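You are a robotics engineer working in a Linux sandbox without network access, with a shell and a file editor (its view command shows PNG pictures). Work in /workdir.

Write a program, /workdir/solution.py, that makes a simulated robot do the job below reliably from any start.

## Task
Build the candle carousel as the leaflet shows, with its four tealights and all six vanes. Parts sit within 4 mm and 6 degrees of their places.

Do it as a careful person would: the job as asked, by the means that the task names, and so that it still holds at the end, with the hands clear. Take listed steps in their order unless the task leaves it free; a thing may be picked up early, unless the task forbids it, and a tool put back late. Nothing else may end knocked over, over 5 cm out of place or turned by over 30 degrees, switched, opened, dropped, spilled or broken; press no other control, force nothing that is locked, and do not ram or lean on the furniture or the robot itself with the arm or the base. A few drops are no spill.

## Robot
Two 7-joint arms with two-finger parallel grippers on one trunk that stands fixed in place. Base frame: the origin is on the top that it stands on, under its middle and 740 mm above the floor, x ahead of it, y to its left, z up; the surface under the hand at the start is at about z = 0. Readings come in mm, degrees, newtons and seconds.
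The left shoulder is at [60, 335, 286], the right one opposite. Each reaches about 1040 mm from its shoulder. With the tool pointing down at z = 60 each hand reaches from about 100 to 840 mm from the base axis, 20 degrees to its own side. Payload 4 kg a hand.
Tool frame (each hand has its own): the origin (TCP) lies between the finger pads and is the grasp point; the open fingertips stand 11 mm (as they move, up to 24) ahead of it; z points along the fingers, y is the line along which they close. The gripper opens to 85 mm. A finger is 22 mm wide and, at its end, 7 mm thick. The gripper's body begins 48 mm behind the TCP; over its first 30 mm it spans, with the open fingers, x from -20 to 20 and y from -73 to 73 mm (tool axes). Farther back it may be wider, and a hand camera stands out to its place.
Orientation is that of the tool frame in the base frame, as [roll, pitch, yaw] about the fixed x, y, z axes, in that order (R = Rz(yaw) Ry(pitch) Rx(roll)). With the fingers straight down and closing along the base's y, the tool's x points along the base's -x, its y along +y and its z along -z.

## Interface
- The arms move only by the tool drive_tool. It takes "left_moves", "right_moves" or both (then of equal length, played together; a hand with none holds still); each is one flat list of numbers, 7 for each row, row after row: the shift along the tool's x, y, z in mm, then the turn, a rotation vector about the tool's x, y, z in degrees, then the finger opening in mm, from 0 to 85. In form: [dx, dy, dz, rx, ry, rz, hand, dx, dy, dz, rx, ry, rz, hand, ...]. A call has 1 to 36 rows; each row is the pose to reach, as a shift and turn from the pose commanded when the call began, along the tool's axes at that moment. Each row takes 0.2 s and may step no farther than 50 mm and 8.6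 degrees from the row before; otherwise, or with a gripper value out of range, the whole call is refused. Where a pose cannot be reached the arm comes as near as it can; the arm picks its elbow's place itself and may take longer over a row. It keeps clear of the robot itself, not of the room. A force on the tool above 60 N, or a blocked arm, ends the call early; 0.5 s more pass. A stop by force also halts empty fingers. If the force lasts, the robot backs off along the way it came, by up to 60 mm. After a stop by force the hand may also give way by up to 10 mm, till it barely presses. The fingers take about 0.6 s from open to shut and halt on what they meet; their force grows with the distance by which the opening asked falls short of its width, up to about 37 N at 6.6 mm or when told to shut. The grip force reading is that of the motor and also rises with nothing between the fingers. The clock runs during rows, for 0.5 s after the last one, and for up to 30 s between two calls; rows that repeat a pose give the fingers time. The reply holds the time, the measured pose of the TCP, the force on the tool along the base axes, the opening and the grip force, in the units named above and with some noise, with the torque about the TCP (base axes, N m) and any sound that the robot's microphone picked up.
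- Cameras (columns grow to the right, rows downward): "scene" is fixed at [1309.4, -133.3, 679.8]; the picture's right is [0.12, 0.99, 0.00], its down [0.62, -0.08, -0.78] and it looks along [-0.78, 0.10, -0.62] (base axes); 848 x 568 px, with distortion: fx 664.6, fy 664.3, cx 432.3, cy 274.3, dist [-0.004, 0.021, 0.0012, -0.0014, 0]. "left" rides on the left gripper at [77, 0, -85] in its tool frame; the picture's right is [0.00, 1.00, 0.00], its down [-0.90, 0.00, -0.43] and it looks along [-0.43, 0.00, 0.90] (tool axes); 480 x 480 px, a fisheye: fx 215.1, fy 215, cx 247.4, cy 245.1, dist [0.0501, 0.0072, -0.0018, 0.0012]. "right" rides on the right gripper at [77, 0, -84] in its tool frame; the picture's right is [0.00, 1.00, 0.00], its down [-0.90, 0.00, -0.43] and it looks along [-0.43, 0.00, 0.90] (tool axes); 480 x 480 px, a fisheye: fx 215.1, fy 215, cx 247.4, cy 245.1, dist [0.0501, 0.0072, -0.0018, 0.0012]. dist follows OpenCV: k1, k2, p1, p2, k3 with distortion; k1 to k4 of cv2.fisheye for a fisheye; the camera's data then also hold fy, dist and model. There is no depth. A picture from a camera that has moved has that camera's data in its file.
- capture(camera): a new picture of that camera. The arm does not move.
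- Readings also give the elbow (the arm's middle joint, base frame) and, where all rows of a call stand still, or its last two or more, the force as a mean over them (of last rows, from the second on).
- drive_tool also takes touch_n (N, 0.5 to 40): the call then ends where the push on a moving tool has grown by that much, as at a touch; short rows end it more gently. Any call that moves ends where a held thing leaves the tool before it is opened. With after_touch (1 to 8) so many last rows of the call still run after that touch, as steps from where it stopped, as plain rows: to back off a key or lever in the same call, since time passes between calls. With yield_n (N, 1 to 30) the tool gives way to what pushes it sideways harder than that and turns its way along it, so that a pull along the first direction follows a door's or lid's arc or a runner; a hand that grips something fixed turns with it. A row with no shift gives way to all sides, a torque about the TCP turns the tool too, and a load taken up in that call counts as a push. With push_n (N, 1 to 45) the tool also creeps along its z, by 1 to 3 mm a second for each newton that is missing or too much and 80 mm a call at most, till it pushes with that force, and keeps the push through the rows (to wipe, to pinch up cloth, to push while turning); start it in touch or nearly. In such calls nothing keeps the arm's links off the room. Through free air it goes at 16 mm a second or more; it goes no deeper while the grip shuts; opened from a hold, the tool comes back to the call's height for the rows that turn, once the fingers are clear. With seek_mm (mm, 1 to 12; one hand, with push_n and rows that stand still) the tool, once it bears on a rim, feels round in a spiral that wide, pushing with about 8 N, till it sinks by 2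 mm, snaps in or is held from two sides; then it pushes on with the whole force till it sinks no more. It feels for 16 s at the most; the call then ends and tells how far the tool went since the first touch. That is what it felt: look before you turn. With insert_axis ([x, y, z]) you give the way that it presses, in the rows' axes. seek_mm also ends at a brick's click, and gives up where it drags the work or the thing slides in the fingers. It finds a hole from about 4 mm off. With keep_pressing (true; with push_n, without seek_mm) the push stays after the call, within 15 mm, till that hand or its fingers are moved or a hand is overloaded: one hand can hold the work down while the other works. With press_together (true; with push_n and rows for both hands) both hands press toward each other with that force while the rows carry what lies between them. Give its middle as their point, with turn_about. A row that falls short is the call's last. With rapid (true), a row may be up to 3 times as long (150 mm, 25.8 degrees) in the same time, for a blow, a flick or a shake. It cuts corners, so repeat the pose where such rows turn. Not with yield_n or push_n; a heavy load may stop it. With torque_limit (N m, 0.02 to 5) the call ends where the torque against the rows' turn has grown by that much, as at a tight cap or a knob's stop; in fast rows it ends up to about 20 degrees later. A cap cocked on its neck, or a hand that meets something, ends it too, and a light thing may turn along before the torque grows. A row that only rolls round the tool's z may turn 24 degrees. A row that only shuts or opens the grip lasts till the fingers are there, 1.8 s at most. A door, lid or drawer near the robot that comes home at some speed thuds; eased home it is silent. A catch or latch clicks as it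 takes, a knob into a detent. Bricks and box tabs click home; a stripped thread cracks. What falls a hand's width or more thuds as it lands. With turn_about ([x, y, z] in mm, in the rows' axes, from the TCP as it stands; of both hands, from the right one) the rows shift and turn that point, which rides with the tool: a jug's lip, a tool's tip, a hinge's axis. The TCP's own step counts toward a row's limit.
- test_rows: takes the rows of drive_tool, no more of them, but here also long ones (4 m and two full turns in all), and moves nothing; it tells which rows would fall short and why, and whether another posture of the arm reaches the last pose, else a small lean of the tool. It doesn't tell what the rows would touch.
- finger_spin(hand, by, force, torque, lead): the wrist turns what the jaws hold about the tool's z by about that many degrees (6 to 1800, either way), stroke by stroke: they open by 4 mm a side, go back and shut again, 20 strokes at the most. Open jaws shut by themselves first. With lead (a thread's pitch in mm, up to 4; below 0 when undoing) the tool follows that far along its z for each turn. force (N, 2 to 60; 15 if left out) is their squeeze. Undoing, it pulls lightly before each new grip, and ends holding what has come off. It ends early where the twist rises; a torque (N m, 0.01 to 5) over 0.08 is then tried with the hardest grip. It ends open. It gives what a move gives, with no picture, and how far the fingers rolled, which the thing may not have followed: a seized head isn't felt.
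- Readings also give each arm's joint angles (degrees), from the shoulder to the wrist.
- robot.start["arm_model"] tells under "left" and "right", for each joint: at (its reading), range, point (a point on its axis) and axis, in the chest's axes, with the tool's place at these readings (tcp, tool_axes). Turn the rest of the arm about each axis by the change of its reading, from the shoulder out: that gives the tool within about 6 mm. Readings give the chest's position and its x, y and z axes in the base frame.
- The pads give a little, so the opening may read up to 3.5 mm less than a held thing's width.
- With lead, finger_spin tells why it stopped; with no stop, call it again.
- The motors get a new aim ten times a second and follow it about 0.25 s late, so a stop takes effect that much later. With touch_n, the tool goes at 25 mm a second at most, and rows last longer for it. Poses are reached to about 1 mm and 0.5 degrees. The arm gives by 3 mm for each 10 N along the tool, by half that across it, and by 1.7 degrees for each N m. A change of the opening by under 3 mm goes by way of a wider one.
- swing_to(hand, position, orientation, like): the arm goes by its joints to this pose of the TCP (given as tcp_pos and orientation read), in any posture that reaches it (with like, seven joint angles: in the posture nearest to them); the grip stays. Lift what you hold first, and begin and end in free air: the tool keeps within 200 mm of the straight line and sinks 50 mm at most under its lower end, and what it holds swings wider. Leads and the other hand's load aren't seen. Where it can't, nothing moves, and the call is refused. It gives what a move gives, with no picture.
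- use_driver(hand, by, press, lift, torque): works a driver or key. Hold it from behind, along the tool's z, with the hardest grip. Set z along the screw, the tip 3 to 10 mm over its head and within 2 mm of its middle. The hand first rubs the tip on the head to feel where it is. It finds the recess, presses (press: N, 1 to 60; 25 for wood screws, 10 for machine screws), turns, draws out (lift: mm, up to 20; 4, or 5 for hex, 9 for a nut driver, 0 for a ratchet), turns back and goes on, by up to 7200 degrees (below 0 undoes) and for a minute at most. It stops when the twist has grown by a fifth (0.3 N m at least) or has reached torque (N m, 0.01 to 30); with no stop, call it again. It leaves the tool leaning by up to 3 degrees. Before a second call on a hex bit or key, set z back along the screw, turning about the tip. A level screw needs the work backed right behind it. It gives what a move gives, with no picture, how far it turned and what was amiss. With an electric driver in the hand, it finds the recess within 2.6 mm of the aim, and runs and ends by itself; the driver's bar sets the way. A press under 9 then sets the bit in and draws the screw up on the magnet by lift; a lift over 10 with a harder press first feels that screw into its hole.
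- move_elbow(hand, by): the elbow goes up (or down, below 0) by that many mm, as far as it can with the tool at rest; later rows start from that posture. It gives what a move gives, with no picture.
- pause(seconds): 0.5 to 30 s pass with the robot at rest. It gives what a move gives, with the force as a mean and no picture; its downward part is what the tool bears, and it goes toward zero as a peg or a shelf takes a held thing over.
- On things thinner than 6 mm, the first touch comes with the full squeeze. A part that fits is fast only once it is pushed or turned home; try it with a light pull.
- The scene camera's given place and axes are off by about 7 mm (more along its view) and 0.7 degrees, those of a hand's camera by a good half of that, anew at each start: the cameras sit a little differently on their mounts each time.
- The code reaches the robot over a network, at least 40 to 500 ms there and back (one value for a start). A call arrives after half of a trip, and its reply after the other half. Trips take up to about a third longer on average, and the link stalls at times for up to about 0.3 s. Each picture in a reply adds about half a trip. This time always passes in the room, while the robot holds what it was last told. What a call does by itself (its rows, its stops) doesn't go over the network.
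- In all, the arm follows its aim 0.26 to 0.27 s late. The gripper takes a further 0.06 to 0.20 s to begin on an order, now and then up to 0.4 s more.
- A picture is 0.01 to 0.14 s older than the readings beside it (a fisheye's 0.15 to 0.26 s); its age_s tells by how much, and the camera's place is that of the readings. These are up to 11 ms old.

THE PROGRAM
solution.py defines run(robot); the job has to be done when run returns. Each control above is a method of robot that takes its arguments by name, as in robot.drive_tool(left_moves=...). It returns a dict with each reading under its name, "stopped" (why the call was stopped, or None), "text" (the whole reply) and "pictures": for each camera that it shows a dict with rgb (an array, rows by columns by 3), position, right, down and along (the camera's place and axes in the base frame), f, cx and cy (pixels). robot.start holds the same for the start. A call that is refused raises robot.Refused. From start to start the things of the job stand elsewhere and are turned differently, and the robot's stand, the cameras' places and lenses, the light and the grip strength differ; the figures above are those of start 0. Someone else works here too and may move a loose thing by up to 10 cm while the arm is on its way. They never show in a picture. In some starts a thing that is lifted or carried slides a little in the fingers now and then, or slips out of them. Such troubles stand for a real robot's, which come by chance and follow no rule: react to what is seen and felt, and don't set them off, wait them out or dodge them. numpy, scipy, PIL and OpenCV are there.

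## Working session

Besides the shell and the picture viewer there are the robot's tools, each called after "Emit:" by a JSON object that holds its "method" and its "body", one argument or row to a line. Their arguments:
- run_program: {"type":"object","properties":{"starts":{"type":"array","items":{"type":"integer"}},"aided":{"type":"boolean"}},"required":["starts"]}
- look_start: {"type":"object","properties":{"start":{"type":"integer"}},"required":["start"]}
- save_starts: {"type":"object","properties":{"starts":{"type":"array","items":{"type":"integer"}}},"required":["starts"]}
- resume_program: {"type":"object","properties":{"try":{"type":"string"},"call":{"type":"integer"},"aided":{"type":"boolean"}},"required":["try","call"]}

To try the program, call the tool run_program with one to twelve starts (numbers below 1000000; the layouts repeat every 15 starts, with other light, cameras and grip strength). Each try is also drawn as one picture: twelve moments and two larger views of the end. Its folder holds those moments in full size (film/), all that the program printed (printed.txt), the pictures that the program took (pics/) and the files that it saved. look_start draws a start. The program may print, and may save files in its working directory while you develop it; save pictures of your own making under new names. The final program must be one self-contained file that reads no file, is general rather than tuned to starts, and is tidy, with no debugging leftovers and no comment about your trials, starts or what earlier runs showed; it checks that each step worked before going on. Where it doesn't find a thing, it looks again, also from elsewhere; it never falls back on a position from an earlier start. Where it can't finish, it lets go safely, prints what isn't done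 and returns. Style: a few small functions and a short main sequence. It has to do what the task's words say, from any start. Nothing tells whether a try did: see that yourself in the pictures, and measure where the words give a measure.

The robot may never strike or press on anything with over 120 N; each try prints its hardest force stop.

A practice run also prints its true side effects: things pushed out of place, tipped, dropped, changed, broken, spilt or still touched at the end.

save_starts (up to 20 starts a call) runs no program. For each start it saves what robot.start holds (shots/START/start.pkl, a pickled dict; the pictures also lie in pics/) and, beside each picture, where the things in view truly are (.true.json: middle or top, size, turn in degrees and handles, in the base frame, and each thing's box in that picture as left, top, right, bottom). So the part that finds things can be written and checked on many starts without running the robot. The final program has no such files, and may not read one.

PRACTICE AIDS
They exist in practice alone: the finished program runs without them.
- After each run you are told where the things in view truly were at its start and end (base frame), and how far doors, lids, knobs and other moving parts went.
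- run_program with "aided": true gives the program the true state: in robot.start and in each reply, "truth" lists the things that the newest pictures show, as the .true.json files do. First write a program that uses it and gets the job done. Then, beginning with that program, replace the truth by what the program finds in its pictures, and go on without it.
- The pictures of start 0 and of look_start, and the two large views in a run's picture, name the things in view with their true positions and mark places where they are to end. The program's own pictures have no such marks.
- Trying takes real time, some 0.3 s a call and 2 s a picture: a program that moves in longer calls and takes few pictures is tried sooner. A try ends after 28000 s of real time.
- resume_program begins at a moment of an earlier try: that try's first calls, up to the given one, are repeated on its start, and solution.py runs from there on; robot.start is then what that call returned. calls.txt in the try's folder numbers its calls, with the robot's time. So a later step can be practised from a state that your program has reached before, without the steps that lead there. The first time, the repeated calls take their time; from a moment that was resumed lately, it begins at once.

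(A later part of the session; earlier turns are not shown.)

Emit:
{"method": "run_program", "body": {
  "starts": [1,2,3,4,5,6],
  "aided": true
}}

```text
start 1: the program crashed; ended at 265 s after 151 calls; force stops 0; side effects: none; picture: runs/011_start1/film.png
truly, at the start (base frame, mm): carousel base middle [517.0, 12.0, 21.0], turned 133.0 degrees; carousel vane middle [800.0, -122.0, 22.0], turned -37.0 degrees; carousel vane middle [772.0, -159.0, 22.0], turned -37.0 degrees; carousel vane middle [745.0, -195.0, 22.0], turned -37.0 degrees; carousel vane middle [717.0, -232.0, 22.0], turned -37.0 degrees; carousel vane middle [689.0, -269.0, 22.0], turned -37.0 degrees; carousel vane middle [661.0, -305.0, 22.0], turned -37.0 degrees; carousel tealight middle [705.0, -63.0, 17.0], turned 143.0 degrees; carousel tealight middle [663.0, -118.0, 17.0], turned 143.0 degrees; carousel tealight middle [621.0, -174.0, 17.0], turned 143.0 degrees; carousel tealight middle [578.0, -230.0, 17.0], turned 143.0 degrees; carousel post middle [147.0, 236.0, 81.0], turned 128.0 degrees; carousel post middle [206.0, 282.0, 81.0], turned 128.0 degrees; carousel spindle middle [206.0, 168.0, 96.0], turned 128.0 degrees; carousel bridge middle [370.0, 193.0, 27.0], turned -142.0 degrees; carousel hub middle [320.0, 281.0, 32.0], turned 128.0 degrees
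truly, at the end (base frame, mm): carousel base middle [517.0, 12.0, 21.0], turned 133.0 degrees; carousel vane middle [800.0, -122.0, 22.0], turned -37.0 degrees; carousel vane middle [772.0, -159.0, 22.0], turned -37.0 degrees; carousel vane middle [745.0, -195.0, 22.0], turned -37.0 degrees; carousel vane middle [717.0, -232.0, 22.0], turned -37.0 degrees; carousel vane middle [689.0, -269.0, 22.0], turned -37.0 degrees; carousel vane middle [661.0, -305.0, 22.0], turned -37.0 degrees; carousel tealight middle [442.0, 8.0, 28.0], turned 95.0 degrees; carousel tealight middle [509.0, -64.0, 28.0], turned 56.0 degrees; carousel tealight middle [592.0, 17.0, 28.0], turned -174.0 degrees; carousel tealight middle [526.0, 87.0, 28.0], turned 147.0 degrees; carousel post middle [147.0, 236.0, 81.0], turned 128.0 degrees; carousel post middle [557.0, -30.0, 92.0], turned 131.0 degrees; carousel spindle middle [206.0, 168.0, 96.0], turned 128.0 degrees; carousel bridge middle [370.0, 193.0, 27.0], turned -142.0 degrees; carousel hub middle [320.0, 281.0, 32.0], turned 128.0 degrees
.3 -29.7 19.0 | 3.2 -0.0 -0.4)
## CHECKPOINT call 147: tealight tealight tealight tealight post
  c148 t261/494 l n10 d[-176.2 -291.1   38.2] p[294.4 192.5 213.4] o[-147.   -28.6    0.7] F[-0.3  0.  -0.3] w34.4 j70,-37 e689   
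  c149 t263/496 l n9 d[ -61.4 -255.3   45.9] p[149.2 314.5 201.3] o[-138.6  -36.6    0.5] F[-0.1 -0.2  0. ] w34.4 j72,-10 e702   
the left hand did not get there (out of reach)
  c150 t264/497 l n1 d[-0.  0.  0.] p[149.6 314.4 201.4] o[-138.6  -36.6    0.4] F[-0.5  0.  -0.3] w34.4 j72,-10 e703   
  c151 t265/499 l n11 d[-145.8 -183.7   40.2] p[149.5 316.6 230.7] o[-138.9  -36.3    0.6] F[ 3.   0.5 -1. ] w84.7 j79,-10 e703   
Traceback (most recent call last):
  File "solution.py", line 868, in fetch
    return pick(bench, arm, part)
  File "solution.py", line 843, in pick
    travel(bench, arm, shifted(grasp_pose(part, heading, lean), (0, 0, rise)))
    ~~~~~~^^^^^^^^^^^^^^^^^^^^^^^^^^^^^^^^^^^^^^^^^^^^^^^^^^^^^^^^^^^^^^^^^^^^
  File "solution.py", line 708, in travel
    arm.go(*line)
    ~~~~~~^^^^^^^
  File "solution.py", line 572, in go
    raise Trouble(f"the {self.name} hand did not get there ({stopped or 'out of reach'})")
<run_path>.Trouble: the left hand did not get there (out of reach)

During handling of the above exception, another exception occurred:

Traceback (most recent call last):
  File "solution.py", line 1089, in run
    _run(_Spy(robot))
    ~~~~^^^^^^^^^^^^^
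  File "solution.py", line 979, in run
    fit(bench, left, POST, on_base(x, 0, 20), 15, 100, press=15)
    ~~~^^^^^^^^^^^^^^^^^^^^^^^^^^^^^^^^^^^^^^^^^^^^^^^^^^^^^^^^^
  File "solution.py", line 1084, in fit
    r = _fit(bench, *a, **k)
  File "solution.py", line 963, in fit
    fetch(bench, arm, shape)
    ~~~~~^^^^^^^^^^^^^^^^^^^
  File "solution.py", line 873, in fetch
    scan(bench, arm, [shape], part.T[:3, 3], 260)
    ~~~~^^^^^^^^^^^^^^^^^^^^^^^^^^^^^^^^^^^^^^^^^
  File "solution.py", line 736, in scan
    travel(bench, arm, T, CLEAR)
    ~~~~~~^^^^^^^^^^^^^^^^^^^^^^
  File "solution.py", line 708, in travel
    arm.go(*line)
    ~~~~~~^^^^^^^
  File "solution.py", line 572, in go
    raise Trouble(f"the {self.name} hand did not get there ({stopped or 'out of reach'})")
<run_path>.Trouble: the left hand did not get there (out of reach)

start 2: the program crashed; ended at 57 s after 23 calls; force stops 0; side effects: none; picture: runs/011_start2/film.png
truly, at the start (base frame, mm): carousel base middle [494.0, -39.0, 21.0], turned 133.0 degrees; carousel vane middle [822.0, -198.0, 22.0], turned -42.0 degrees; carousel vane middle [791.0, -232.0, 22.0], turned -42.0 degrees; carousel vane middle [760.0, -266.0, 22.0], turned -42.0 degrees; carousel vane middle [729.0, -300.0, 22.0], turned -42.0 degrees; carousel vane middle [699.0, -334.0, 22.0], turned -42.0 degrees; carousel vane middle [668.0, -368.0, 22.0], turned -42.0 degrees; carousel tealight middle [733.0, -130.0, 17.0], turned 138.0 degrees; carousel tealight middle [686.0, -182.0, 17.0], turned 138.0 degrees; carousel tealight middle [639.0, -234.0, 17.0], turned 138.0 degrees; carousel tealight middle [592.0, -286.0, 17.0], turned 138.0 degrees; carousel post middle [172.0, 154.0,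 81.0], turned 151.0 degrees; carousel post middle [209.0, 219.0, 81.0], turned 151.0 degrees; carousel spindle middle [253.0, 114.0, 96.0], turned 151.0 degrees; carousel bridge middle [394.0, 201.0, 27.0], turned -119.0 degrees; carousel hub middle [315.0, 263.0, 32.0], turned 151.0 degrees
truly, at the end (base frame, mm): carousel base middle [494.0, -39.0, 21.0], turned 133.0 degrees; carousel vane middle [822.0, -198.0, 22.0], turned -42.0 degrees; carousel vane middle [791.0, -232.0, 22.0], turned -42.0 degrees; carousel vane middle [760.0, -266.0, 22.0], turned -42.0 degrees; carousel vane middle [729.0, -300.0, 22.0], turned -42.0 degrees; carousel vane middle [699.0, -334.0, 22.0], turned -42.0 degrees; carousel vane middle [668.0, -368.0, 22.0], turned -42.0 degrees; carousel tealight middle [733.0, -130.0, 17.0], turned 138.0 degrees; carousel tealight middle [686.0, -182.0, 17.0], turned 138.0 degrees; carousel tealight middle [639.0, -234.0, 17.0], turned 138.0 degrees; carousel tealight middle [592.0, -286.0, 17.0], turned 138.0 degrees; carousel post middle [172.0, 154.0, 81.0], turned 151.0 degrees; carousel post middle [209.0, 219.0, 81.0], turned 151.0 degrees; carousel spindle middle [253.0, 114.0, 96.0], turned 151.0 degrees; carousel bridge middle [394.0, 201.0, 27.0], turned -119.0 degrees; carousel hub middle [315.0, 263.0, 32.0], turned 151.0 degrees
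07.6 -72.  165.9] o[110.1   0.2   0.1] F[ 0.3 -0.5 -0.6] w85.3 j71,27 e577   
  c10 t24/39 l n14 d[-30.6  32.1  50.2] p[466.5 -53.6 116.4] o[-160.    24.8    0.1] F[-0.7  0.8  0.6] w85.3 j42,-67 e575   
  c12 t28/48 l n14 d[ 43.7 -42.8  -8.9] p[485.1  -0.6 143.4] o[-75.1 -10.2  -0. ] F[ 1.   0.2 -0.2] w85.3 j57,-106 e604   
## calibrate (-0.2 3.4 1.4 | 0.1 0.3 -0.0) [n1] | base (494.7 -38.9 -0.0 | 133.1 0.0 -0.1) s0.94 TRUE d[-0.6 -0.1  0. ] y133 t0
  c14 t32/54 l n14 d[ 141.7  -90.  -113.6] p[357.  129.6 230.8] o[-167.2   -2.     0.1] F[0.1 0.8 1. ] w85.3 j62,-35 e693   
  c15 t35/58 l n13 d[ -88.8 -143.1  -33.1] p[239.5 248.8 267.1] o[108.5   5.3  -0. ] F[-0.8 -0.4 -0.2] w85.3 j65,35 e679   
  c17 t38/63 l n14 d[25.4 30.3  2.2] p[219.6 215.1 266.8] o[-171.1    5.     0.3] F[-0.5 -0.2 -0.2] w85.3 j65,-51 e690   
## scan [n2] | hub (315.6 263.2 8.9 | 30.5 0.0 0.0) s0.97 TRUE d[-0.6 -0.2  0.1] y151 t0
## scan [n3] | bridge (395.0 200.6 20.4 | 60.5 0.0 -0.0) s0.94 TRUE d[-1.   0.4  0.6] y-119 t0
## scan [n4] | spindle (253.9 114.2 10.6 | 0.0 0.0 0.1) s0.90 TRUE d[-1.  -0.   0.4] y151 t0
## scan [n5] | post (173.4 154.2 8.8 | 0.0 0.0 0.0) s0.83 TRUE d[-1.4 -0.2  0.7] y151 t0 | post (45.1 373.4 9.0 | -0.0 0.0 -0.0) s0.79 TRUE d[ 163.9 -154.4    0.5] y151 t0
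  c19 t52/99 r n11 d[246.4  -0.5 162.2] p[517.4 -46.9 128.9] o[-19.8  20.   -0. ] F[-0.2  0.3  0.1] w85.1 j88,104 e447   
  ELBOW {'hand': 'right', 'by': 400} [448.5, -347.7, 447.0]
  ELBOW {'hand': 'right', 'by': 400} [448.5, -347.7, 447.0]
  c23 t57/107 r n14 d[ 34.7  30.6 -27.6] p[508.7 -18.5 157.6] o[-91.6   4.3   0.3] F[ 0.2 -0.3 -0.9] w85.1 j87,9 e451   
Traceback (most recent call last):
  File "solution.py", line 1089, in run
    _run(_Spy(robot))
    ~~~~^^^^^^^^^^^^^
  File "solution.py", line 975, in run
    survey(bench)
    ~~~~~~^^^^^^^
  File "solution.py", line 1077, in survey
    _survey(bench)
    ~~~~~~~^^^^^^^
  File "solution.py", line 785, in survey
    if calibrate(bench, arm):
       ~~~~~~~~~^^^^^^^^^^^^
  File "solution.py", line 760, in calibrate
    arm.go(T)
    ~~~~~~^^^
  File "solution.py", line 572, in go
    raise Trouble(f"the {self.name} hand did not get there ({stopped or 'out of reach'})")
<run_path>.Trouble: the right hand did not get there (out of reach)

start 3: the program crashed; ended at 623 s after 402 calls; force stops 0; side effects: spin vane is still touched; picture: runs/011_start3/film.png
truly, at the start (base frame, mm): carousel base middle [473.0, 6.0, 21.0], turned 162.0 degrees; carousel vane middle [835.0, -205.0, 22.0], turned -40.0 degrees; carousel vane middle [806.0, -240.0, 22.0], turned -40.0 degrees; carousel vane middle [776.0, -275.0, 22.0], turned -40.0 degrees; carousel vane middle [746.0, -311.0, 22.0], turned -40.0 degrees; carousel vane middle [717.0, -346.0, 22.0], turned -40.0 degrees; carousel vane middle [687.0, -381.0, 22.0], turned -40.0 degrees; carousel tealight middle [743.0, -141.0, 17.0], turned 140.0 degrees; carousel tealight middle [698.0, -195.0, 17.0], turned 140.0 degrees; carousel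 tealight middle [653.0, -248.0, 17.0], turned 140.0 degrees; carousel tealight middle [608.0, -302.0, 17.0], turned 140.0 degrees; carousel post middle [137.0, 240.0, 81.0], turned 124.0 degrees; carousel post middle [199.0, 282.0, 81.0], turned 124.0 degrees; carousel spindle middle [191.0, 168.0, 96.0], turned 124.0 degrees; carousel bridge middle [356.0, 183.0, 27.0], turned -146.0 degrees; carousel hub middle [313.0, 274.0, 32.0], turned 124.0 degrees
truly, at the end (base frame, mm): carousel base middle [473.0, 6.0, 21.0], turned 162.0 degrees; carousel vane middle [540.0, 31.0, 189.0], turned 16.0 degrees; carousel vane middle [412.0, -6.0, 196.0], turned -163.0 degrees; carousel vane middle [525.0, -33.0, 194.0], turned -44.0 degrees; carousel vane middle [428.0, 58.0, 191.0], turned 137.0 degrees; carousel vane middle [452.0, -41.0, 219.0], turned -115.0 degrees; carousel vane middle [688.0, -380.0, 22.0], turned -40.0 degrees; carousel tealight middle [408.0, -33.0, 28.0], turned 132.0 degrees; carousel tealight middle [501.0, -64.0, 28.0], turned 72.0 degrees; carousel tealight middle [537.0, 47.0, 28.0], turned -138.0 degrees; carousel tealight middle [444.0, 77.0, 28.0], turned 152.0 degrees; carousel post middle [419.0, 26.0, 92.0], turned 91.0 degrees; carousel post middle [529.0, -10.0, 92.0], turned 176.0 degrees; carousel spindle middle [475.0, 9.0, 107.0], turned 118.0 degrees; carousel bridge middle [475.0, 10.0, 154.0], turned 162.0 degrees; carousel hub middle [476.0, 13.0, 195.0], turned -164.0 degrees
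115.1  -13.1   -0. ] F[ 0.1 -1.2  0.7] w6.7 j90,18 e600   
  c392 t615/1221 r n3 d[ 0.9  1.4 -0.2] p[469.1  -5.3 233. ] o[-112.9  -12.3   -0.7] F[-0.2 -0.1  0.3] w6.7 j89,20 e599   
## sight [n56] | vane (465.5 -12.5 193.4 | -112.8 -7.1 -0.8) s0.63 TRUE d[ 5.5 12.3  3.7] y-113 t9 | base (472.0 6.6 0.4 | 161.5 0.0 0.0) s0.78 TRUE d[ 1.  -0.6 -0.4] y162 t0 | hub (473.8 7.1 168.3 | 65.8 1.4 0.9) s0.36 TRUE d[3.6 5.6 3.7] y-165 t3 was (466.2 -11.3 202.1 | -113.0 -1.3 -0.8)
  c395 t617/1230 r n3 d[-2.1 -0.2 -0.1] p[467.8  -7.2 233.2] o[-114.9   -6.6   -1. ] F[-1.2 -0.7 -0.6] w6.7 j81,19 e619 touch_n=4  
  c396 t618/1232 r n1 d[-0.1  0.2 -0.1] p[469.   -7.2 233.3] o[-114.9   -6.6   -1. ] F[ 0.1 -0.2  0.2] w6.7 j81,19 e619 touch_n=4  
  c397 t618/1234 r n1 d[-0.3 -0.2 -0. ] p[467.7  -7.  233.5] o[-114.9   -6.6   -0.9] F[ 0.1 -0.1 -0.8] w6.7 j81,19 e619 touch_n=4  
  c398 t619/1236 r n1 d[-0.2  0.2  0. ] p[468.7  -8.6 233.3] o[-114.9   -6.6   -1. ] F[-0.9  0.  -0.1] w6.7 j81,19 e620 touch_n=4  
  c399 t620/1239 r n1 d[ 0.3 -0.4 -0.1] p[467.9  -7.3 233.3] o[-114.9   -6.6   -0.9] F[-0.2 -0.3 -0.4] w6.7 j81,19 e620 touch_n=4  
## aimed, off [-0.2  0.3 16.4]
  c400 t621/1243 r n14 d[ 2.3  0.3 19.6] p[468.1  -7.4 231.9] o[-114.9   -6.6   -0.9] F[-0.6 -0.5  1.1] w6.7 j81,19 e622 touch_n=2.5 row 4: TOUCH 
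## short 15.0, off [-0.   0.2 15. ]
  c401 t622/1246 r n1 d[-1.  -0.1 -9. ] p[467.9  -7.4 241.3] o[-114.9   -6.5   -0.9] F[-0.1 -0.3 -0.4] w6.7 j82,19 e623   
  c402 t623/1249 r n3 d[ 0.3  0.1 -0. ] p[467.9  -7.6 240.8] o[-114.9   -6.6   -1. ] F[ 0.5 -0.2  0.6] w6.7 j82,19 e623   
Traceback (most recent call last):
  File "solution.py", line 1089, in run
    _run(_Spy(robot))
    ~~~~^^^^^^^^^^^^^
  File "solution.py", line 997, in run
    fit(bench, right, VANE, on_hub, 14, 200, free, targets=[hub], press=6)
    ~~~^^^^^^^^^^^^^^^^^^^^^^^^^^^^^^^^^^^^^^^^^^^^^^^^^^^^^^^^^^^^^^^^^^^
  File "solution.py", line 1084, in fit
    r = _fit(bench, *a, **k)
  File "solution.py", line 966, in fit
    insert(bench, arm, lambda: place(turn), depth, **options)
    ~~~~~~^^^^^^^^^^^^^^^^^^^^^^^^^^^^^^^^^^^^^^^^^^^^^^^^^^^
  File "solution.py", line 946, in insert
    raise Trouble(f"the {arm.load.shape.name} does not go in")
<run_path>.Trouble: the vane does not go in

start 4: the program crashed; ended at 439 s after 277 calls; force stops 0; side effects: none; picture: runs/011_start4/film.png
truly, at the start (base frame, mm): carousel base middle [503.0, -26.0, 21.0], turned 152.0 degrees; carousel vane middle [819.0, -199.0, 22.0], turned -51.0 degrees; carousel vane middle [783.0, -228.0, 22.0], turned -51.0 degrees; carousel vane middle [747.0, -257.0, 22.0], turned -51.0 degrees; carousel vane middle [712.0, -286.0, 22.0], turned -51.0 degrees; carousel vane middle [676.0, -315.0, 22.0], turned -51.0 degrees; carousel vane middle [640.0, -345.0, 22.0], turned -51.0 degrees; carousel tealight middle [740.0, -119.0, 17.0], turned 129.0 degrees; carousel tealight middle [686.0, -163.0, 17.0], turned 129.0 degrees; carousel tealight middle [632.0, -207.0, 17.0], turned 129.0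 degrees; carousel tealight middle [578.0, -252.0, 17.0], turned 129.0 degrees; carousel post middle [181.0, 167.0, 81.0], turned 142.0 degrees; carousel post middle [227.0, 226.0, 81.0], turned 142.0 degrees; carousel spindle middle [255.0, 116.0, 96.0], turned 142.0 degrees; carousel bridge middle [407.0, 181.0, 27.0], turned -128.0 degrees; carousel hub middle [337.0, 254.0, 32.0], turned 142.0 degrees
truly, at the end (base frame, mm): carousel base middle [503.0, -26.0, 21.0], turned 152.0 degrees; carousel vane middle [819.0, -199.0, 22.0], turned -51.0 degrees; carousel vane middle [783.0, -228.0, 22.0], turned -51.0 degrees; carousel vane middle [747.0, -257.0, 22.0], turned -51.0 degrees; carousel vane middle [712.0, -286.0, 22.0], turned -51.0 degrees; carousel vane middle [676.0, -315.0, 22.0], turned -51.0 degrees; carousel vane middle [640.0, -345.0, 22.0], turned -51.0 degrees; carousel tealight middle [433.0, -54.0, 28.0], turned -19.0 degrees; carousel tealight middle [519.0, -101.0, 28.0], turned 71.0 degrees; carousel tealight middle [574.0, 2.0, 28.0], turned -159.0 degrees; carousel tealight middle [489.0, 48.0, 28.0], turned 151.0 degrees; carousel post middle [555.0, -54.0, 92.0], turned 75.0 degrees; carousel post middle [452.0, 1.0, 92.0], turned -134.0 degrees; carousel spindle middle [503.0, -26.0, 107.0], turned 150.0 degrees; carousel bridge middle [504.0, -27.0, 154.0], turned 152.0 degrees; carousel hub middle [503.0, -26.0, 195.0], turned -171.0 degrees
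KPOINT call 273: tealight tealight tealight tealight post post spindle bridge hub
  c274 t434/856 l n11 d[  81.5 -120.4  -16.7] p[492.6 119.6 264.8] o[-85.1 -24.9  -0.3] F[ 0.5 -0.4 -0.9] w84.9 j60,-93 e682   
  c275 t437/862 r n13 d[ 99.8 -67.4  33.2] p[ 629.1 -143.4  203.1] o[160.9 -23.6  -0.2] F[0.1 0.2 0.4] w16.9 j117,-37 e440   
the right hand did not get there (out of reach)
  c276 t438/863 r n1 d[-0. -0.  0.] p[ 628.9 -143.3  203.3] o[160.9 -23.6  -0.2] F[-0.4 -0.1 -0.6] w16.9 j117,-37 e443   
  c277 t439/864 r n9 d[ 38.4 -46.9 -67.9] p[ 626.8 -144.   212.5] o[161.  -23.3  -0.3] F[-0.6  0.5  1.1] w85.3 j117,-37 e450   
Traceback (most recent call last):
  File "solution.py", line 868, in fetch
    return pick(bench, arm, part)
  File "solution.py", line 843, in pick
    travel(bench, arm, shifted(grasp_pose(part, heading, lean), (0, 0, rise)))
    ~~~~~~^^^^^^^^^^^^^^^^^^^^^^^^^^^^^^^^^^^^^^^^^^^^^^^^^^^^^^^^^^^^^^^^^^^^
  File "solution.py", line 708, in travel
    arm.go(*line)
    ~~~~~~^^^^^^^
  File "solution.py", line 572, in go
    raise Trouble(f"the {self.name} hand did not get there ({stopped or 'out of reach'})")
<run_path>.Trouble: the right hand did not get there (out of reach)

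During handling of the above exception, another exception occurred:

Traceback (most recent call last):
  File "solution.py", line 1089, in run
    _run(_Spy(robot))
    ~~~~^^^^^^^^^^^^^
  File "solution.py", line 997, in run
    fit(bench, right, VANE, on_hub, 14, 200, free, targets=[hub], press=6)
    ~~~^^^^^^^^^^^^^^^^^^^^^^^^^^^^^^^^^^^^^^^^^^^^^^^^^^^^^^^^^^^^^^^^^^^
  File "solution.py", line 1084, in fit
    r = _fit(bench, *a, **k)
  File "solution.py", line 963, in fit
    fetch(bench, arm, shape)
    ~~~~~^^^^^^^^^^^^^^^^^^^
  File "solution.py", line 873, in fetch
    scan(bench, arm, [shape], part.T[:3, 3], 260)
    ~~~~^^^^^^^^^^^^^^^^^^^^^^^^^^^^^^^^^^^^^^^^^
  File "solution.py", line 736, in scan
    travel(bench, arm, T, CLEAR)
    ~~~~~~^^^^^^^^^^^^^^^^^^^^^^
  File "solution.py", line 708, in travel
    arm.go(*line)
    ~~~~~~^^^^^^^
  File "solution.py", line 572, in go
    raise Trouble(f"the {self.name} hand did not get there ({stopped or 'out of reach'})")
<run_path>.Trouble: the right hand did not get there (out of reach)

start 5: the program crashed; ended at 284 s after 155 calls; force stops 0; side effects: none; picture: runs/011_start5/film.png
truly, at the start (base frame, mm): carousel base middle [468.0, -15.0, 21.0], turned 123.0 degrees; carousel vane middle [823.0, -172.0, 22.0], turned -38.0 degrees; carousel vane middle [795.0, -208.0, 22.0], turned -38.0 degrees; carousel vane middle [767.0, -245.0, 22.0], turned -38.0 degrees; carousel vane middle [739.0, -281.0, 22.0], turned -38.0 degrees; carousel vane middle [711.0, -318.0, 22.0], turned -38.0 degrees; carousel vane middle [682.0, -354.0, 22.0], turned -38.0 degrees; carousel tealight middle [729.0, -112.0, 17.0], turned 142.0 degrees; carousel tealight middle [686.0, -167.0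, 17.0], turned 142.0 degrees; carousel tealight middle [643.0, -223.0, 17.0], turned 142.0 degrees; carousel tealight middle [600.0, -278.0, 17.0], turned 142.0 degrees; carousel post middle [100.0, 226.0, 81.0], turned 133.0 degrees; carousel post middle [155.0, 277.0, 81.0], turned 133.0 degrees; carousel spindle middle [166.0, 164.0, 96.0], turned 133.0 degrees; carousel bridge middle [326.0, 205.0, 27.0], turned -137.0 degrees; carousel hub middle [269.0, 288.0, 32.0], turned 133.0 degrees
truly, at the end (base frame, mm): carousel base middle [468.0, -15.0, 21.0], turned 123.0 degrees; carousel vane middle [823.0, -172.0, 22.0], turned -38.0 degrees; carousel vane middle [795.0, -209.0, 22.0], turned -38.0 degrees; carousel vane middle [767.0, -245.0, 22.0], turned -38.0 degrees; carousel vane middle [739.0, -281.0, 22.0], turned -38.0 degrees; carousel vane middle [711.0, -318.0, 22.0], turned -38.0 degrees; carousel vane middle [682.0, -354.0, 22.0], turned -38.0 degrees; carousel tealight middle [392.0, -7.0, 28.0], turned 86.0 degrees; carousel tealight middle [445.0, -88.0, 28.0], turned 56.0 degrees; carousel tealight middle [544.0, -24.0, 28.0], turned 136.0 degrees; carousel tealight middle [490.0, 58.0, 28.0], turned 174.0 degrees; carousel post middle [255.0, 116.0, 81.0], turned 104.0 degrees; carousel post middle [155.0, 277.0, 81.0], turned 133.0 degrees; carousel spindle middle [166.0, 164.0, 96.0], turned 133.0 degrees; carousel bridge middle [326.0, 205.0, 27.0], turned -137.0 degrees; carousel hub middle [268.0, 288.0, 32.0], turned 133.0 degrees
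 -19.9   0.1] F[ 0.2 -0.7 -0.5] w33.9 j69,5 e704   
  c146 t269/543 l n1 d[3.2 0.  8.7] p[102.5 222.9 204.2] o[104.8 -20.    0.2] F[ 0.4  0.7 -0.1] w33.9 j67,4 e706 touch_n=5  
## pre-grasp [n25] | post (100.4 224.2 8.4 | -0.0 -0.0 0.1) s0.83 TRUE d[-0.4  2.   1.1] y133 t0 was (101.4 224.7 8.4 | 0.0 0.0 0.1)
  c148 t271/547 l n4 d[ 5.5  1.2 14. ] p[101.7 223.2 188.8] o[104.8 -20.    0.2] F[ 0.1 -0.6 -0.4] w33.9 j63,2 e705 touch_n=4  
  c149 t272/548 l n1 d[2.1 0.8 0.1] p[100.8 221.1 187.7] o[104.8 -20.    0.2] F[-0.6 -1.1 -0.1] w33.9 j63,2 e706 touch_n=4  
  c150 t275/551 l n14 d[16.7 -0.8 51.6] p[101.9 223.3 133.4] o[104.8 -20.    0.2] F[-0.4 -0.4 -0.3] w33.9 j48,-5 e696 touch_n=4  
  c151 t276/552 l n1 d[ 2.   0.9 -0.2] p[101.4 221.1 132.5] o[104.8 -20.    0.2] F[-0.9  0.9  0.3] w33.9 j48,-5 e696 touch_n=4  
  c152 t278/554 l n1 d[-0.  0. -0.] p[101.5 221.2 132.5] o[104.8 -20.    0.2] F[ 0.6 -0.3 -0.4] w13.9 j48,-5 e696   
  c153 t280/558 l n6 d[-10.3   0.  -28.2] p[100.2 222.  163.5] o[104.8 -20.    0.2] F[0.  0.1 0.1] w13.9 j57,-1 e707   
  c154 t283/562 l n11 d[ 119.8 -119.   -95.6] p[253.9 111.4 211. ] o[ 86.6 -20.3  -0.1] F[ 0.1 -0.4  0.3] w13.1 j72,21 e684   
  c155 t284/566 l n10 d[ 161.  -253.2  -30.6] p[283.4  91.7 188. ] o[ 82.9 -20.1   0.6] F[-0.2  1.1 -0.8] w0.0 j70,24 e671  row 3: the held thing left the tool; the commanded pose is now the measured one 
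Traceback (most recent call last):
  File "solution.py", line 1089, in run
    _run(_Spy(robot))
    ~~~~^^^^^^^^^^^^^
  File "solution.py", line 979, in run
    fit(bench, left, POST, on_base(x, 0, 20), 15, 100, press=15)
    ~~~^^^^^^^^^^^^^^^^^^^^^^^^^^^^^^^^^^^^^^^^^^^^^^^^^^^^^^^^^
  File "solution.py", line 1084, in fit
    r = _fit(bench, *a, **k)
  File "solution.py", line 965, in fit
    travel(bench, arm, hover(arm, place(turn), depth, options.get("aside", (0, 0, 0))))
    ~~~~~~^^^^^^^^^^^^^^^^^^^^^^^^^^^^^^^^^^^^^^^^^^^^^^^^^^^^^^^^^^^^^^^^^^^^^^^^^^^^^
  File "solution.py", line 708, in travel
    arm.go(*line)
    ~~~~~~^^^^^^^
  File "solution.py", line 569, in go
    stopped = self.drive(part)
  File "solution.py", line 534, in drive
    raise Dropped(f"the {self.load.shape.name} slipped out of the fingers")
<run_path>.Dropped: the post slipped out of the fingers

start 6: the program crashed; ended at 305 s after 172 calls; force stops 0; side effects: none; picture: runs/011_start6/film.png
truly, at the start (base frame, mm): carousel base middle [534.0, 25.0, 21.0], turned 137.0 degrees; carousel vane middle [836.0, -213.0, 22.0], turned -48.0 degrees; carousel vane middle [802.0, -244.0, 22.0], turned -48.0 degrees; carousel vane middle [768.0, -275.0, 22.0], turned -48.0 degrees; carousel vane middle [734.0, -306.0, 22.0], turned -48.0 degrees; carousel vane middle [700.0, -337.0, 22.0], turned -48.0 degrees; carousel vane middle [666.0, -368.0, 22.0], turned -48.0 degrees; carousel tealight middle [754.0, -137.0, 17.0], turned 132.0 degrees; carousel tealight middle [702.0, -184.0, 17.0], turned 132.0 degrees; carousel tealight middle [650.0, -231.0, 17.0], turned 132.0 degrees; carousel tealight middle [598.0, -278.0, 17.0], turned 132.0 degrees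; carousel post middle [139.0, 209.0, 81.0], turned 140.0 degrees; carousel post middle [188.0, 267.0, 81.0], turned 140.0 degrees; carousel spindle middle [211.0, 155.0, 96.0], turned 140.0 degrees; carousel bridge middle [366.0, 214.0, 27.0], turned -130.0 degrees; carousel hub middle [299.0, 290.0, 32.0], turned 140.0 degrees
truly, at the end (base frame, mm): carousel base middle [534.0, 25.0, 21.0], turned 137.0 degrees; carousel vane middle [836.0, -213.0, 22.0], turned -48.0 degrees; carousel vane middle [802.0, -244.0, 22.0], turned -48.0 degrees; carousel vane middle [768.0, -275.0, 22.0], turned -48.0 degrees; carousel vane middle [734.0, -306.0, 22.0], turned -48.0 degrees; carousel vane middle [700.0, -337.0, 22.0], turned -48.0 degrees; carousel vane middle [666.0, -368.0, 22.0], turned -48.0 degrees; carousel tealight middle [458.0, 16.0, 28.0], turned -171.0 degrees; carousel tealight middle [530.0, -51.0, 28.0], turned 59.0 degrees; carousel tealight middle [609.0, 34.0, 28.0], turned 149.0 degrees; carousel tealight middle [541.0, 101.0, 31.0], turned 148.0 degrees; carousel post middle [576.0, -15.0, 92.0], turned 57.0 degrees; carousel post middle [188.0, 267.0, 81.0], turned 140.0 degrees; carousel spindle middle [211.0, 155.0, 96.0], turned 140.0 degrees; carousel bridge middle [366.0, 214.0, 27.0], turned -130.0 degrees; carousel hub middle [299.0, 290.0, 32.0], turned 140.0 degrees
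 was (577.6 -16.1 20.3 | -82.9 -0.0 0.2)
## CHECKPOINT call 168: tealight tealight tealight tealight post
  c169 t300/541 l n15 d[158.4 287.7 -41.1] p[312.7 188.8 208.8] o[131.2 -28.8   0.2] F[ 0.4 -0.8 -1. ] w34.5 j82,7 e664   
  c170 t303/544 l n14 d[-242.5   50.9  138.3] p[148.2 320.5 205.2] o[-158.7  -37.    -0.3] F[-0.4 -0.3 -0.4] w34.5 j75,-2 e700   
the left hand did not get there (out of reach)
  c171 t304/545 l n1 d[ 0. -0.  0.] p[148.4 320.4 205.1] o[-158.8  -37.1   -0.3] F[ 0.2  0.7 -0.5] w34.5 j75,-2 e700   
  c172 t305/548 l n13 d[-191.8 -111.4   83.1] p[140.8 321.5 229.8] o[-159.5  -35.     0.1] F[ 0.3 -0.2  0.2] w84.7 j79,-4 e704   
Traceback (most recent call last):
  File "solution.py", line 868, in fetch
    return pick(bench, arm, part)
  File "solution.py", line 843, in pick
    travel(bench, arm, shifted(grasp_pose(part, heading, lean), (0, 0, rise)))
    ~~~~~~^^^^^^^^^^^^^^^^^^^^^^^^^^^^^^^^^^^^^^^^^^^^^^^^^^^^^^^^^^^^^^^^^^^^
  File "solution.py", line 708, in travel
    arm.go(*line)
    ~~~~~~^^^^^^^
  File "solution.py", line 572, in go
    raise Trouble(f"the {self.name} hand did not get there ({stopped or 'out of reach'})")
<run_path>.Trouble: the left hand did not get there (out of reach)

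During handling of the above exception, another exception occurred:

Traceback (most recent call last):
  File "solution.py", line 1089, in run
    _run(_Spy(robot))
    ~~~~^^^^^^^^^^^^^
  File "solution.py", line 979, in run
    fit(bench, left, POST, on_base(x, 0, 20), 15, 100, press=15)
    ~~~^^^^^^^^^^^^^^^^^^^^^^^^^^^^^^^^^^^^^^^^^^^^^^^^^^^^^^^^^
  File "solution.py", line 1084, in fit
    r = _fit(bench, *a, **k)
  File "solution.py", line 963, in fit
    fetch(bench, arm, shape)
    ~~~~~^^^^^^^^^^^^^^^^^^^
  File "solution.py", line 873, in fetch
    scan(bench, arm, [shape], part.T[:3, 3], 260)
    ~~~~^^^^^^^^^^^^^^^^^^^^^^^^^^^^^^^^^^^^^^^^^
  File "solution.py", line 736, in scan
    travel(bench, arm, T, CLEAR)
    ~~~~~~^^^^^^^^^^^^^^^^^^^^^^
  File "solution.py", line 708, in travel
    arm.go(*line)
    ~~~~~~^^^^^^^
  File "solution.py", line 572, in go
    raise Trouble(f"the {self.name} hand did not get there ({stopped or 'out of reach'})")
<run_path>.Trouble: the left hand did not get there (out of reach)
```

```bash
cd /workdir && ls && wc -l src/* && cat build.sh && cat src/a_geom.py src/b_shapes.py
```

```text
__pycache__
build.sh
dev.py
explib.py
geo.py
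m_base.py
m_col.py
m_dim.py
m_side.py
m_vane.py
mont.py
pics
runs
shots
solution.py
src
src_old1
start0
t_find.py
ticks.py
v
xb.pkl
   76 src/a_geom.py
  139 src/b_shapes.py
  235 src/c_vision.py
  171 src/d_arm.py
  376 src/e_work.py
   93 src/z_debug.py
 1090 total
# sh build.sh [checkpoint file]
cd /workdir; cat src/[a-z]_*.py > solution.py
if [ -n "$1" ]; then echo "_RESUME = pickle.loads(base64.b64decode('$(base64 -w0 $1)'))" >> solution.py; else echo "_RESUME = None" >> solution.py; fi
python3 -m py_compile solution.py
"""Builds the candle carousel: posts and tealights, spindle, bridge, hub, vanes.

Every part has a small solid model. Its edges are fitted to the pictures of the hand
cameras, both where it lies and while it is held, so that each grasp and each insertion
is aimed by what is seen just before. Units are mm, degrees and newtons.
"""
import collections
import functools
import itertools

import cv2
import numpy as np
from scipy.spatial import ConvexHull
from scipy.spatial.transform import Rotation

inv, norm = np.linalg.inv, np.linalg.norm


# ------------------------------------------------------------------ geometry

def pose(x=0, y=0, z=0, yaw=0, pitch=0, roll=0):
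    T = np.eye(4)
    T[:3, :3] = Rotation.from_euler("ZYX", [yaw, pitch, roll], degrees=True).as_matrix()
    T[:3, 3] = x, y, z
    return T


def twist(v):
    """The pose for a shift and a rotation vector."""
    T = np.eye(4)
    T[:3, :3] = Rotation.from_rotvec(v[3:], degrees=True).as_matrix()
    T[:3, 3] = v[:3]
    return T


def untwist(T):
    return np.r_[T[:3, 3], Rotation.from_matrix(T[:3, :3]).as_rotvec(degrees=True)]


def apply(T, points):
    return np.asarray(points, float) @ T[:3, :3].T + T[:3, 3]


def shifted(T, by):
    return pose(*by) @ T


def unit(v):
    return v / (norm(v, axis=-1, keepdims=True) + 1e-12)


def bearing(v):
    return np.degrees(np.arctan2(v[1], v[0]))


def toward(angle):
    return np.array([np.cos(np.radians(angle)), np.sin(np.radians(angle)), 0])


def wrap(angle, period=360):
    return (angle + period / 2) % period - period / 2


def tilt(T):
    return np.degrees(np.arccos(np.clip(T[2, 2], -1, 1)))


def grid(*axes):
    return np.array(list(itertools.product(*axes)), float)


def span(half, step):
    n = int(round(half / step))
    return np.arange(-n, n + 1) * float(step)


# ------------------------------------------------------------------ shapes

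RED, BROWN, WOOD, BRASS, ANY = 1, 22, 33, 40, np.nan    # hues


def circle(r, z, x=0, y=0):
    a = np.linspace(0, 2 * np.pi, 24 if r < 12 else 40 if r < 50 else 90, endpoint=False)
    return np.c_[x + r * np.cos(a), y + r * np.sin(a), np.full(len(a), z)]


def rod(r, z0, z1, x=0, y=0):
    return np.r_[circle(r, z0, x, y), circle(r, z1, x, y)]


def box(xs, ys, zs):
    return grid(xs, ys, zs)


class Shape:
    """Convex solids, each with a hue, and level outlines whose left side is the darker.

    The probe is a point that shows the shape's main hue. The shape looks the same after a
    turn by its period about z; a round one has none. Upright on its mat, it is hidden up to
    the height of its holder.
    """

    def __init__(self, solids, outlines=(), name="", probe=(0, 0, 0), period=0, holder=-1):
        self.name, self.probe, self.period, self.holder = name, probe, period, holder
        self.main_hue = next((hue for _, hue in solids if not np.isnan(hue)), ANY)
        self.planes, self.balls, edges = [], [], []
        for corners, hue in solids:
            hull = ConvexHull(corners)
            faces = hull.equations
            self.planes.append(np.unique(faces.round(4), axis=0))
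            middle = corners.mean(0)
            self.balls.append((middle, norm(corners - middle, axis=1).max()))
            for i, k in itertools.product(range(len(faces)), range(3)):
                j = hull.neighbors[i, k]
                if i < j and faces[i, :3] @ faces[j, :3] < 0.9995:
                    a, b = corners[np.delete(hull.simplices[i], k)]
                    n, m = faces[i, :3], faces[j, :3]
                    edges.append((a, b, n, m, n + m, hue, False))
        up = np.array([0, 0, 1.0])
        for line in outlines:
            for a, b in zip(line, np.roll(line, -1, axis=0)):
                edges.append((a, b, up, up, np.cross(b - a, up), ANY, True))
        samples = []
        for a, b, n, m, out, hue, drawn in edges:
            count = max(1, int(round(norm(b - a) / 3)))
            for t in (np.arange(count) + 0.5) / count:
                samples.append((a + t * (b - a), unit(b - a), n, m, unit(out), hue, drawn))
        (self.points, self.along, self.face_a, self.face_b, self.outward,
         self.hue, self.drawn) = map(np.array, zip(*samples))
        self.sharp = self.drawn | ((self.face_a * self.face_b).sum(1) < 0.7)

    def facing(self, eye):
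        """The edge samples that are outlines or creases as seen from the eye."""
        ray = unit(eye - self.points)
        a, b = (ray * self.face_a).sum(1), (ray * self.face_b).sum(1)
        return np.flatnonzero((a * b < 0) | (self.sharp & (np.minimum(a, b) > 0.12)))

    def hides(self, points, eye):
        """Which points lie behind or within the solids as seen from the eye."""
        hidden = np.zeros(len(points), bool)
        rays = unit(points - eye)
        for planes, (middle, radius) in zip(self.planes, self.balls):
            near = np.flatnonzero(norm(np.cross(rays, middle - eye), axis=1) < radius)
            start = points[near] @ planes[:, :3].T + planes[:, 3] + 0.25
            slope = (eye - points[near]) @ planes[:, :3].T
            t = -start / np.where(abs(slope) < 1e-9, 1e-9, slope)
            enter = np.where(slope <= -1e-9, t, 0).max(1, initial=0)
            leave = np.where(slope > -1e-9, t, 1).min(1, initial=1)
            hidden[near] |= enter < leave
        return hidden

    def distance(self, points):
        """A lower bound of the distance from the solids to the nearest of the points."""
        return min((points @ p[:, :3].T + p[:, 3]).max(1).min() for p in self.planes)


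def slot(angle):
    corners = [[SLOT + dx * 6.3, dy * 3.8, 20] for dx, dy in ((-1, -1), (1, -1), (1, 1), (-1, 1))]
    return apply(pose(yaw=angle), corners)


def blade():
    outline = [(32, 6), (89, 18), (95.5, 11), (98, 3)]
    corners = [(x, s * y, z) for x, y in outline for s in (-1, 1) for z in (-1.2, 1.2)]
    return apply(pose(z=18, roll=25), corners)


def fingertip(opening):
    """How far the fingertips stand ahead of the TCP."""
    return np.sqrt(57 ** 2 - (opening / 2 - 6) ** 2) - 33


@functools.lru_cache(None)
def gripper(opening, with_camera=True):
    tip, y = fingertip(opening), opening / 2
    solids = [box((-20, 20), (-40, 40), (-78, -48)), rod(46, -310, -90),
              box((-66, -38), (-16, 16), (-115, -82))]
    for side in ([1, 1, 1], [1, -1, 1]):
        solids.append(np.r_[box((-11.5, 11.5), (y, y + 8), [tip + 0.5]),
                            box((-11.5, 11.5), (y, y + 15), [tip - 38])] * side)
        solids.append(np.r_[box((-19, 19), (y + 1, y + 30), [tip - 33]),
                            box((-20, 20), (6, 54 + y / 2), (-78, -55))] * side)
    if with_camera:
        solids.append(box((58, 104), (-18, 18), (-125, -76)))
    return Shape([(corners, ANY) for corners in solids])


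SPAN, SLOT, MAT = 58, 20, 9    # socket and slot distances from the axis; the mats' thickness
RINGS = [76 * toward(a)[:2] for a in (50, 130, 230, 310)]
HEXAGON = [34.64 * toward(a)[:2] for a in range(30, 390, 60)]

BASE = Shape([(rod(105, 0, 18), BROWN), (rod(11, 18, 42), BRASS)]
             + [(rod(12.5, 18, 35, x), BROWN) for x in (-SPAN, SPAN)],
             [circle(4.3, 42)] + [circle(7.8, 35, x) for x in (-SPAN, SPAN)]
             + [circle(20.5, 24, *c) for c in RINGS] + [circle(23, 24, *c)[::-1] for c in RINGS],
             name="base", probe=(0, 40, 18), period=180)
POST = Shape([(np.r_[circle(5.5, 0), rod(7, 1.5, 128)], WOOD), (rod(4.5, 128, 143), WOOD)],
             name="post", probe=(0, 0, 70), holder=23)
TEALIGHT = Shape([(rod(19, 0, 15.5), ANY), (rod(17.8, 15.5, 15.9), RED)],
                 name="tealight", probe=(8, 0, 16))
SPINDLE = Shape([(rod(2.5, 0, 22), ANY), (rod(38, 22, 27), WOOD), (rod(7, 27, 104.5), WOOD),
                 (rod(3, 104.5, 170), ANY)],
                name="spindle", probe=(0, 0, 90), holder=31)
BRIDGE = Shape([(box((-72, 72), (-11, 11), (0, 12)), BROWN)],
               [circle(5, 12, -SPAN), circle(4, 12), circle(5, 12, SPAN)],
               name="bridge", probe=(20, 0, 12), period=180)
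HUB = Shape([(np.array([(*c, z) for c in HEXAGON for z in (0, 20)]), RED),
             (np.r_[rod(8, 20, 44), circle(6, 46)], RED)],
            [slot(a) for a in range(0, 360, 60)],
            name="hub", probe=(0, 0, 46), period=60)
VANE = Shape([(np.r_[box((-5, 5), (-2.5, 2.5), [-2]), box((-6, 6), (-3.5, 3.5), (0, 12))], WOOD),
              (box((-6, 36), (-3.5, 3.5), (12, 24)), WOOD), (blade(), WOOD)],
             name="vane", probe=(70, 0, 19), period=360, holder=23)
```

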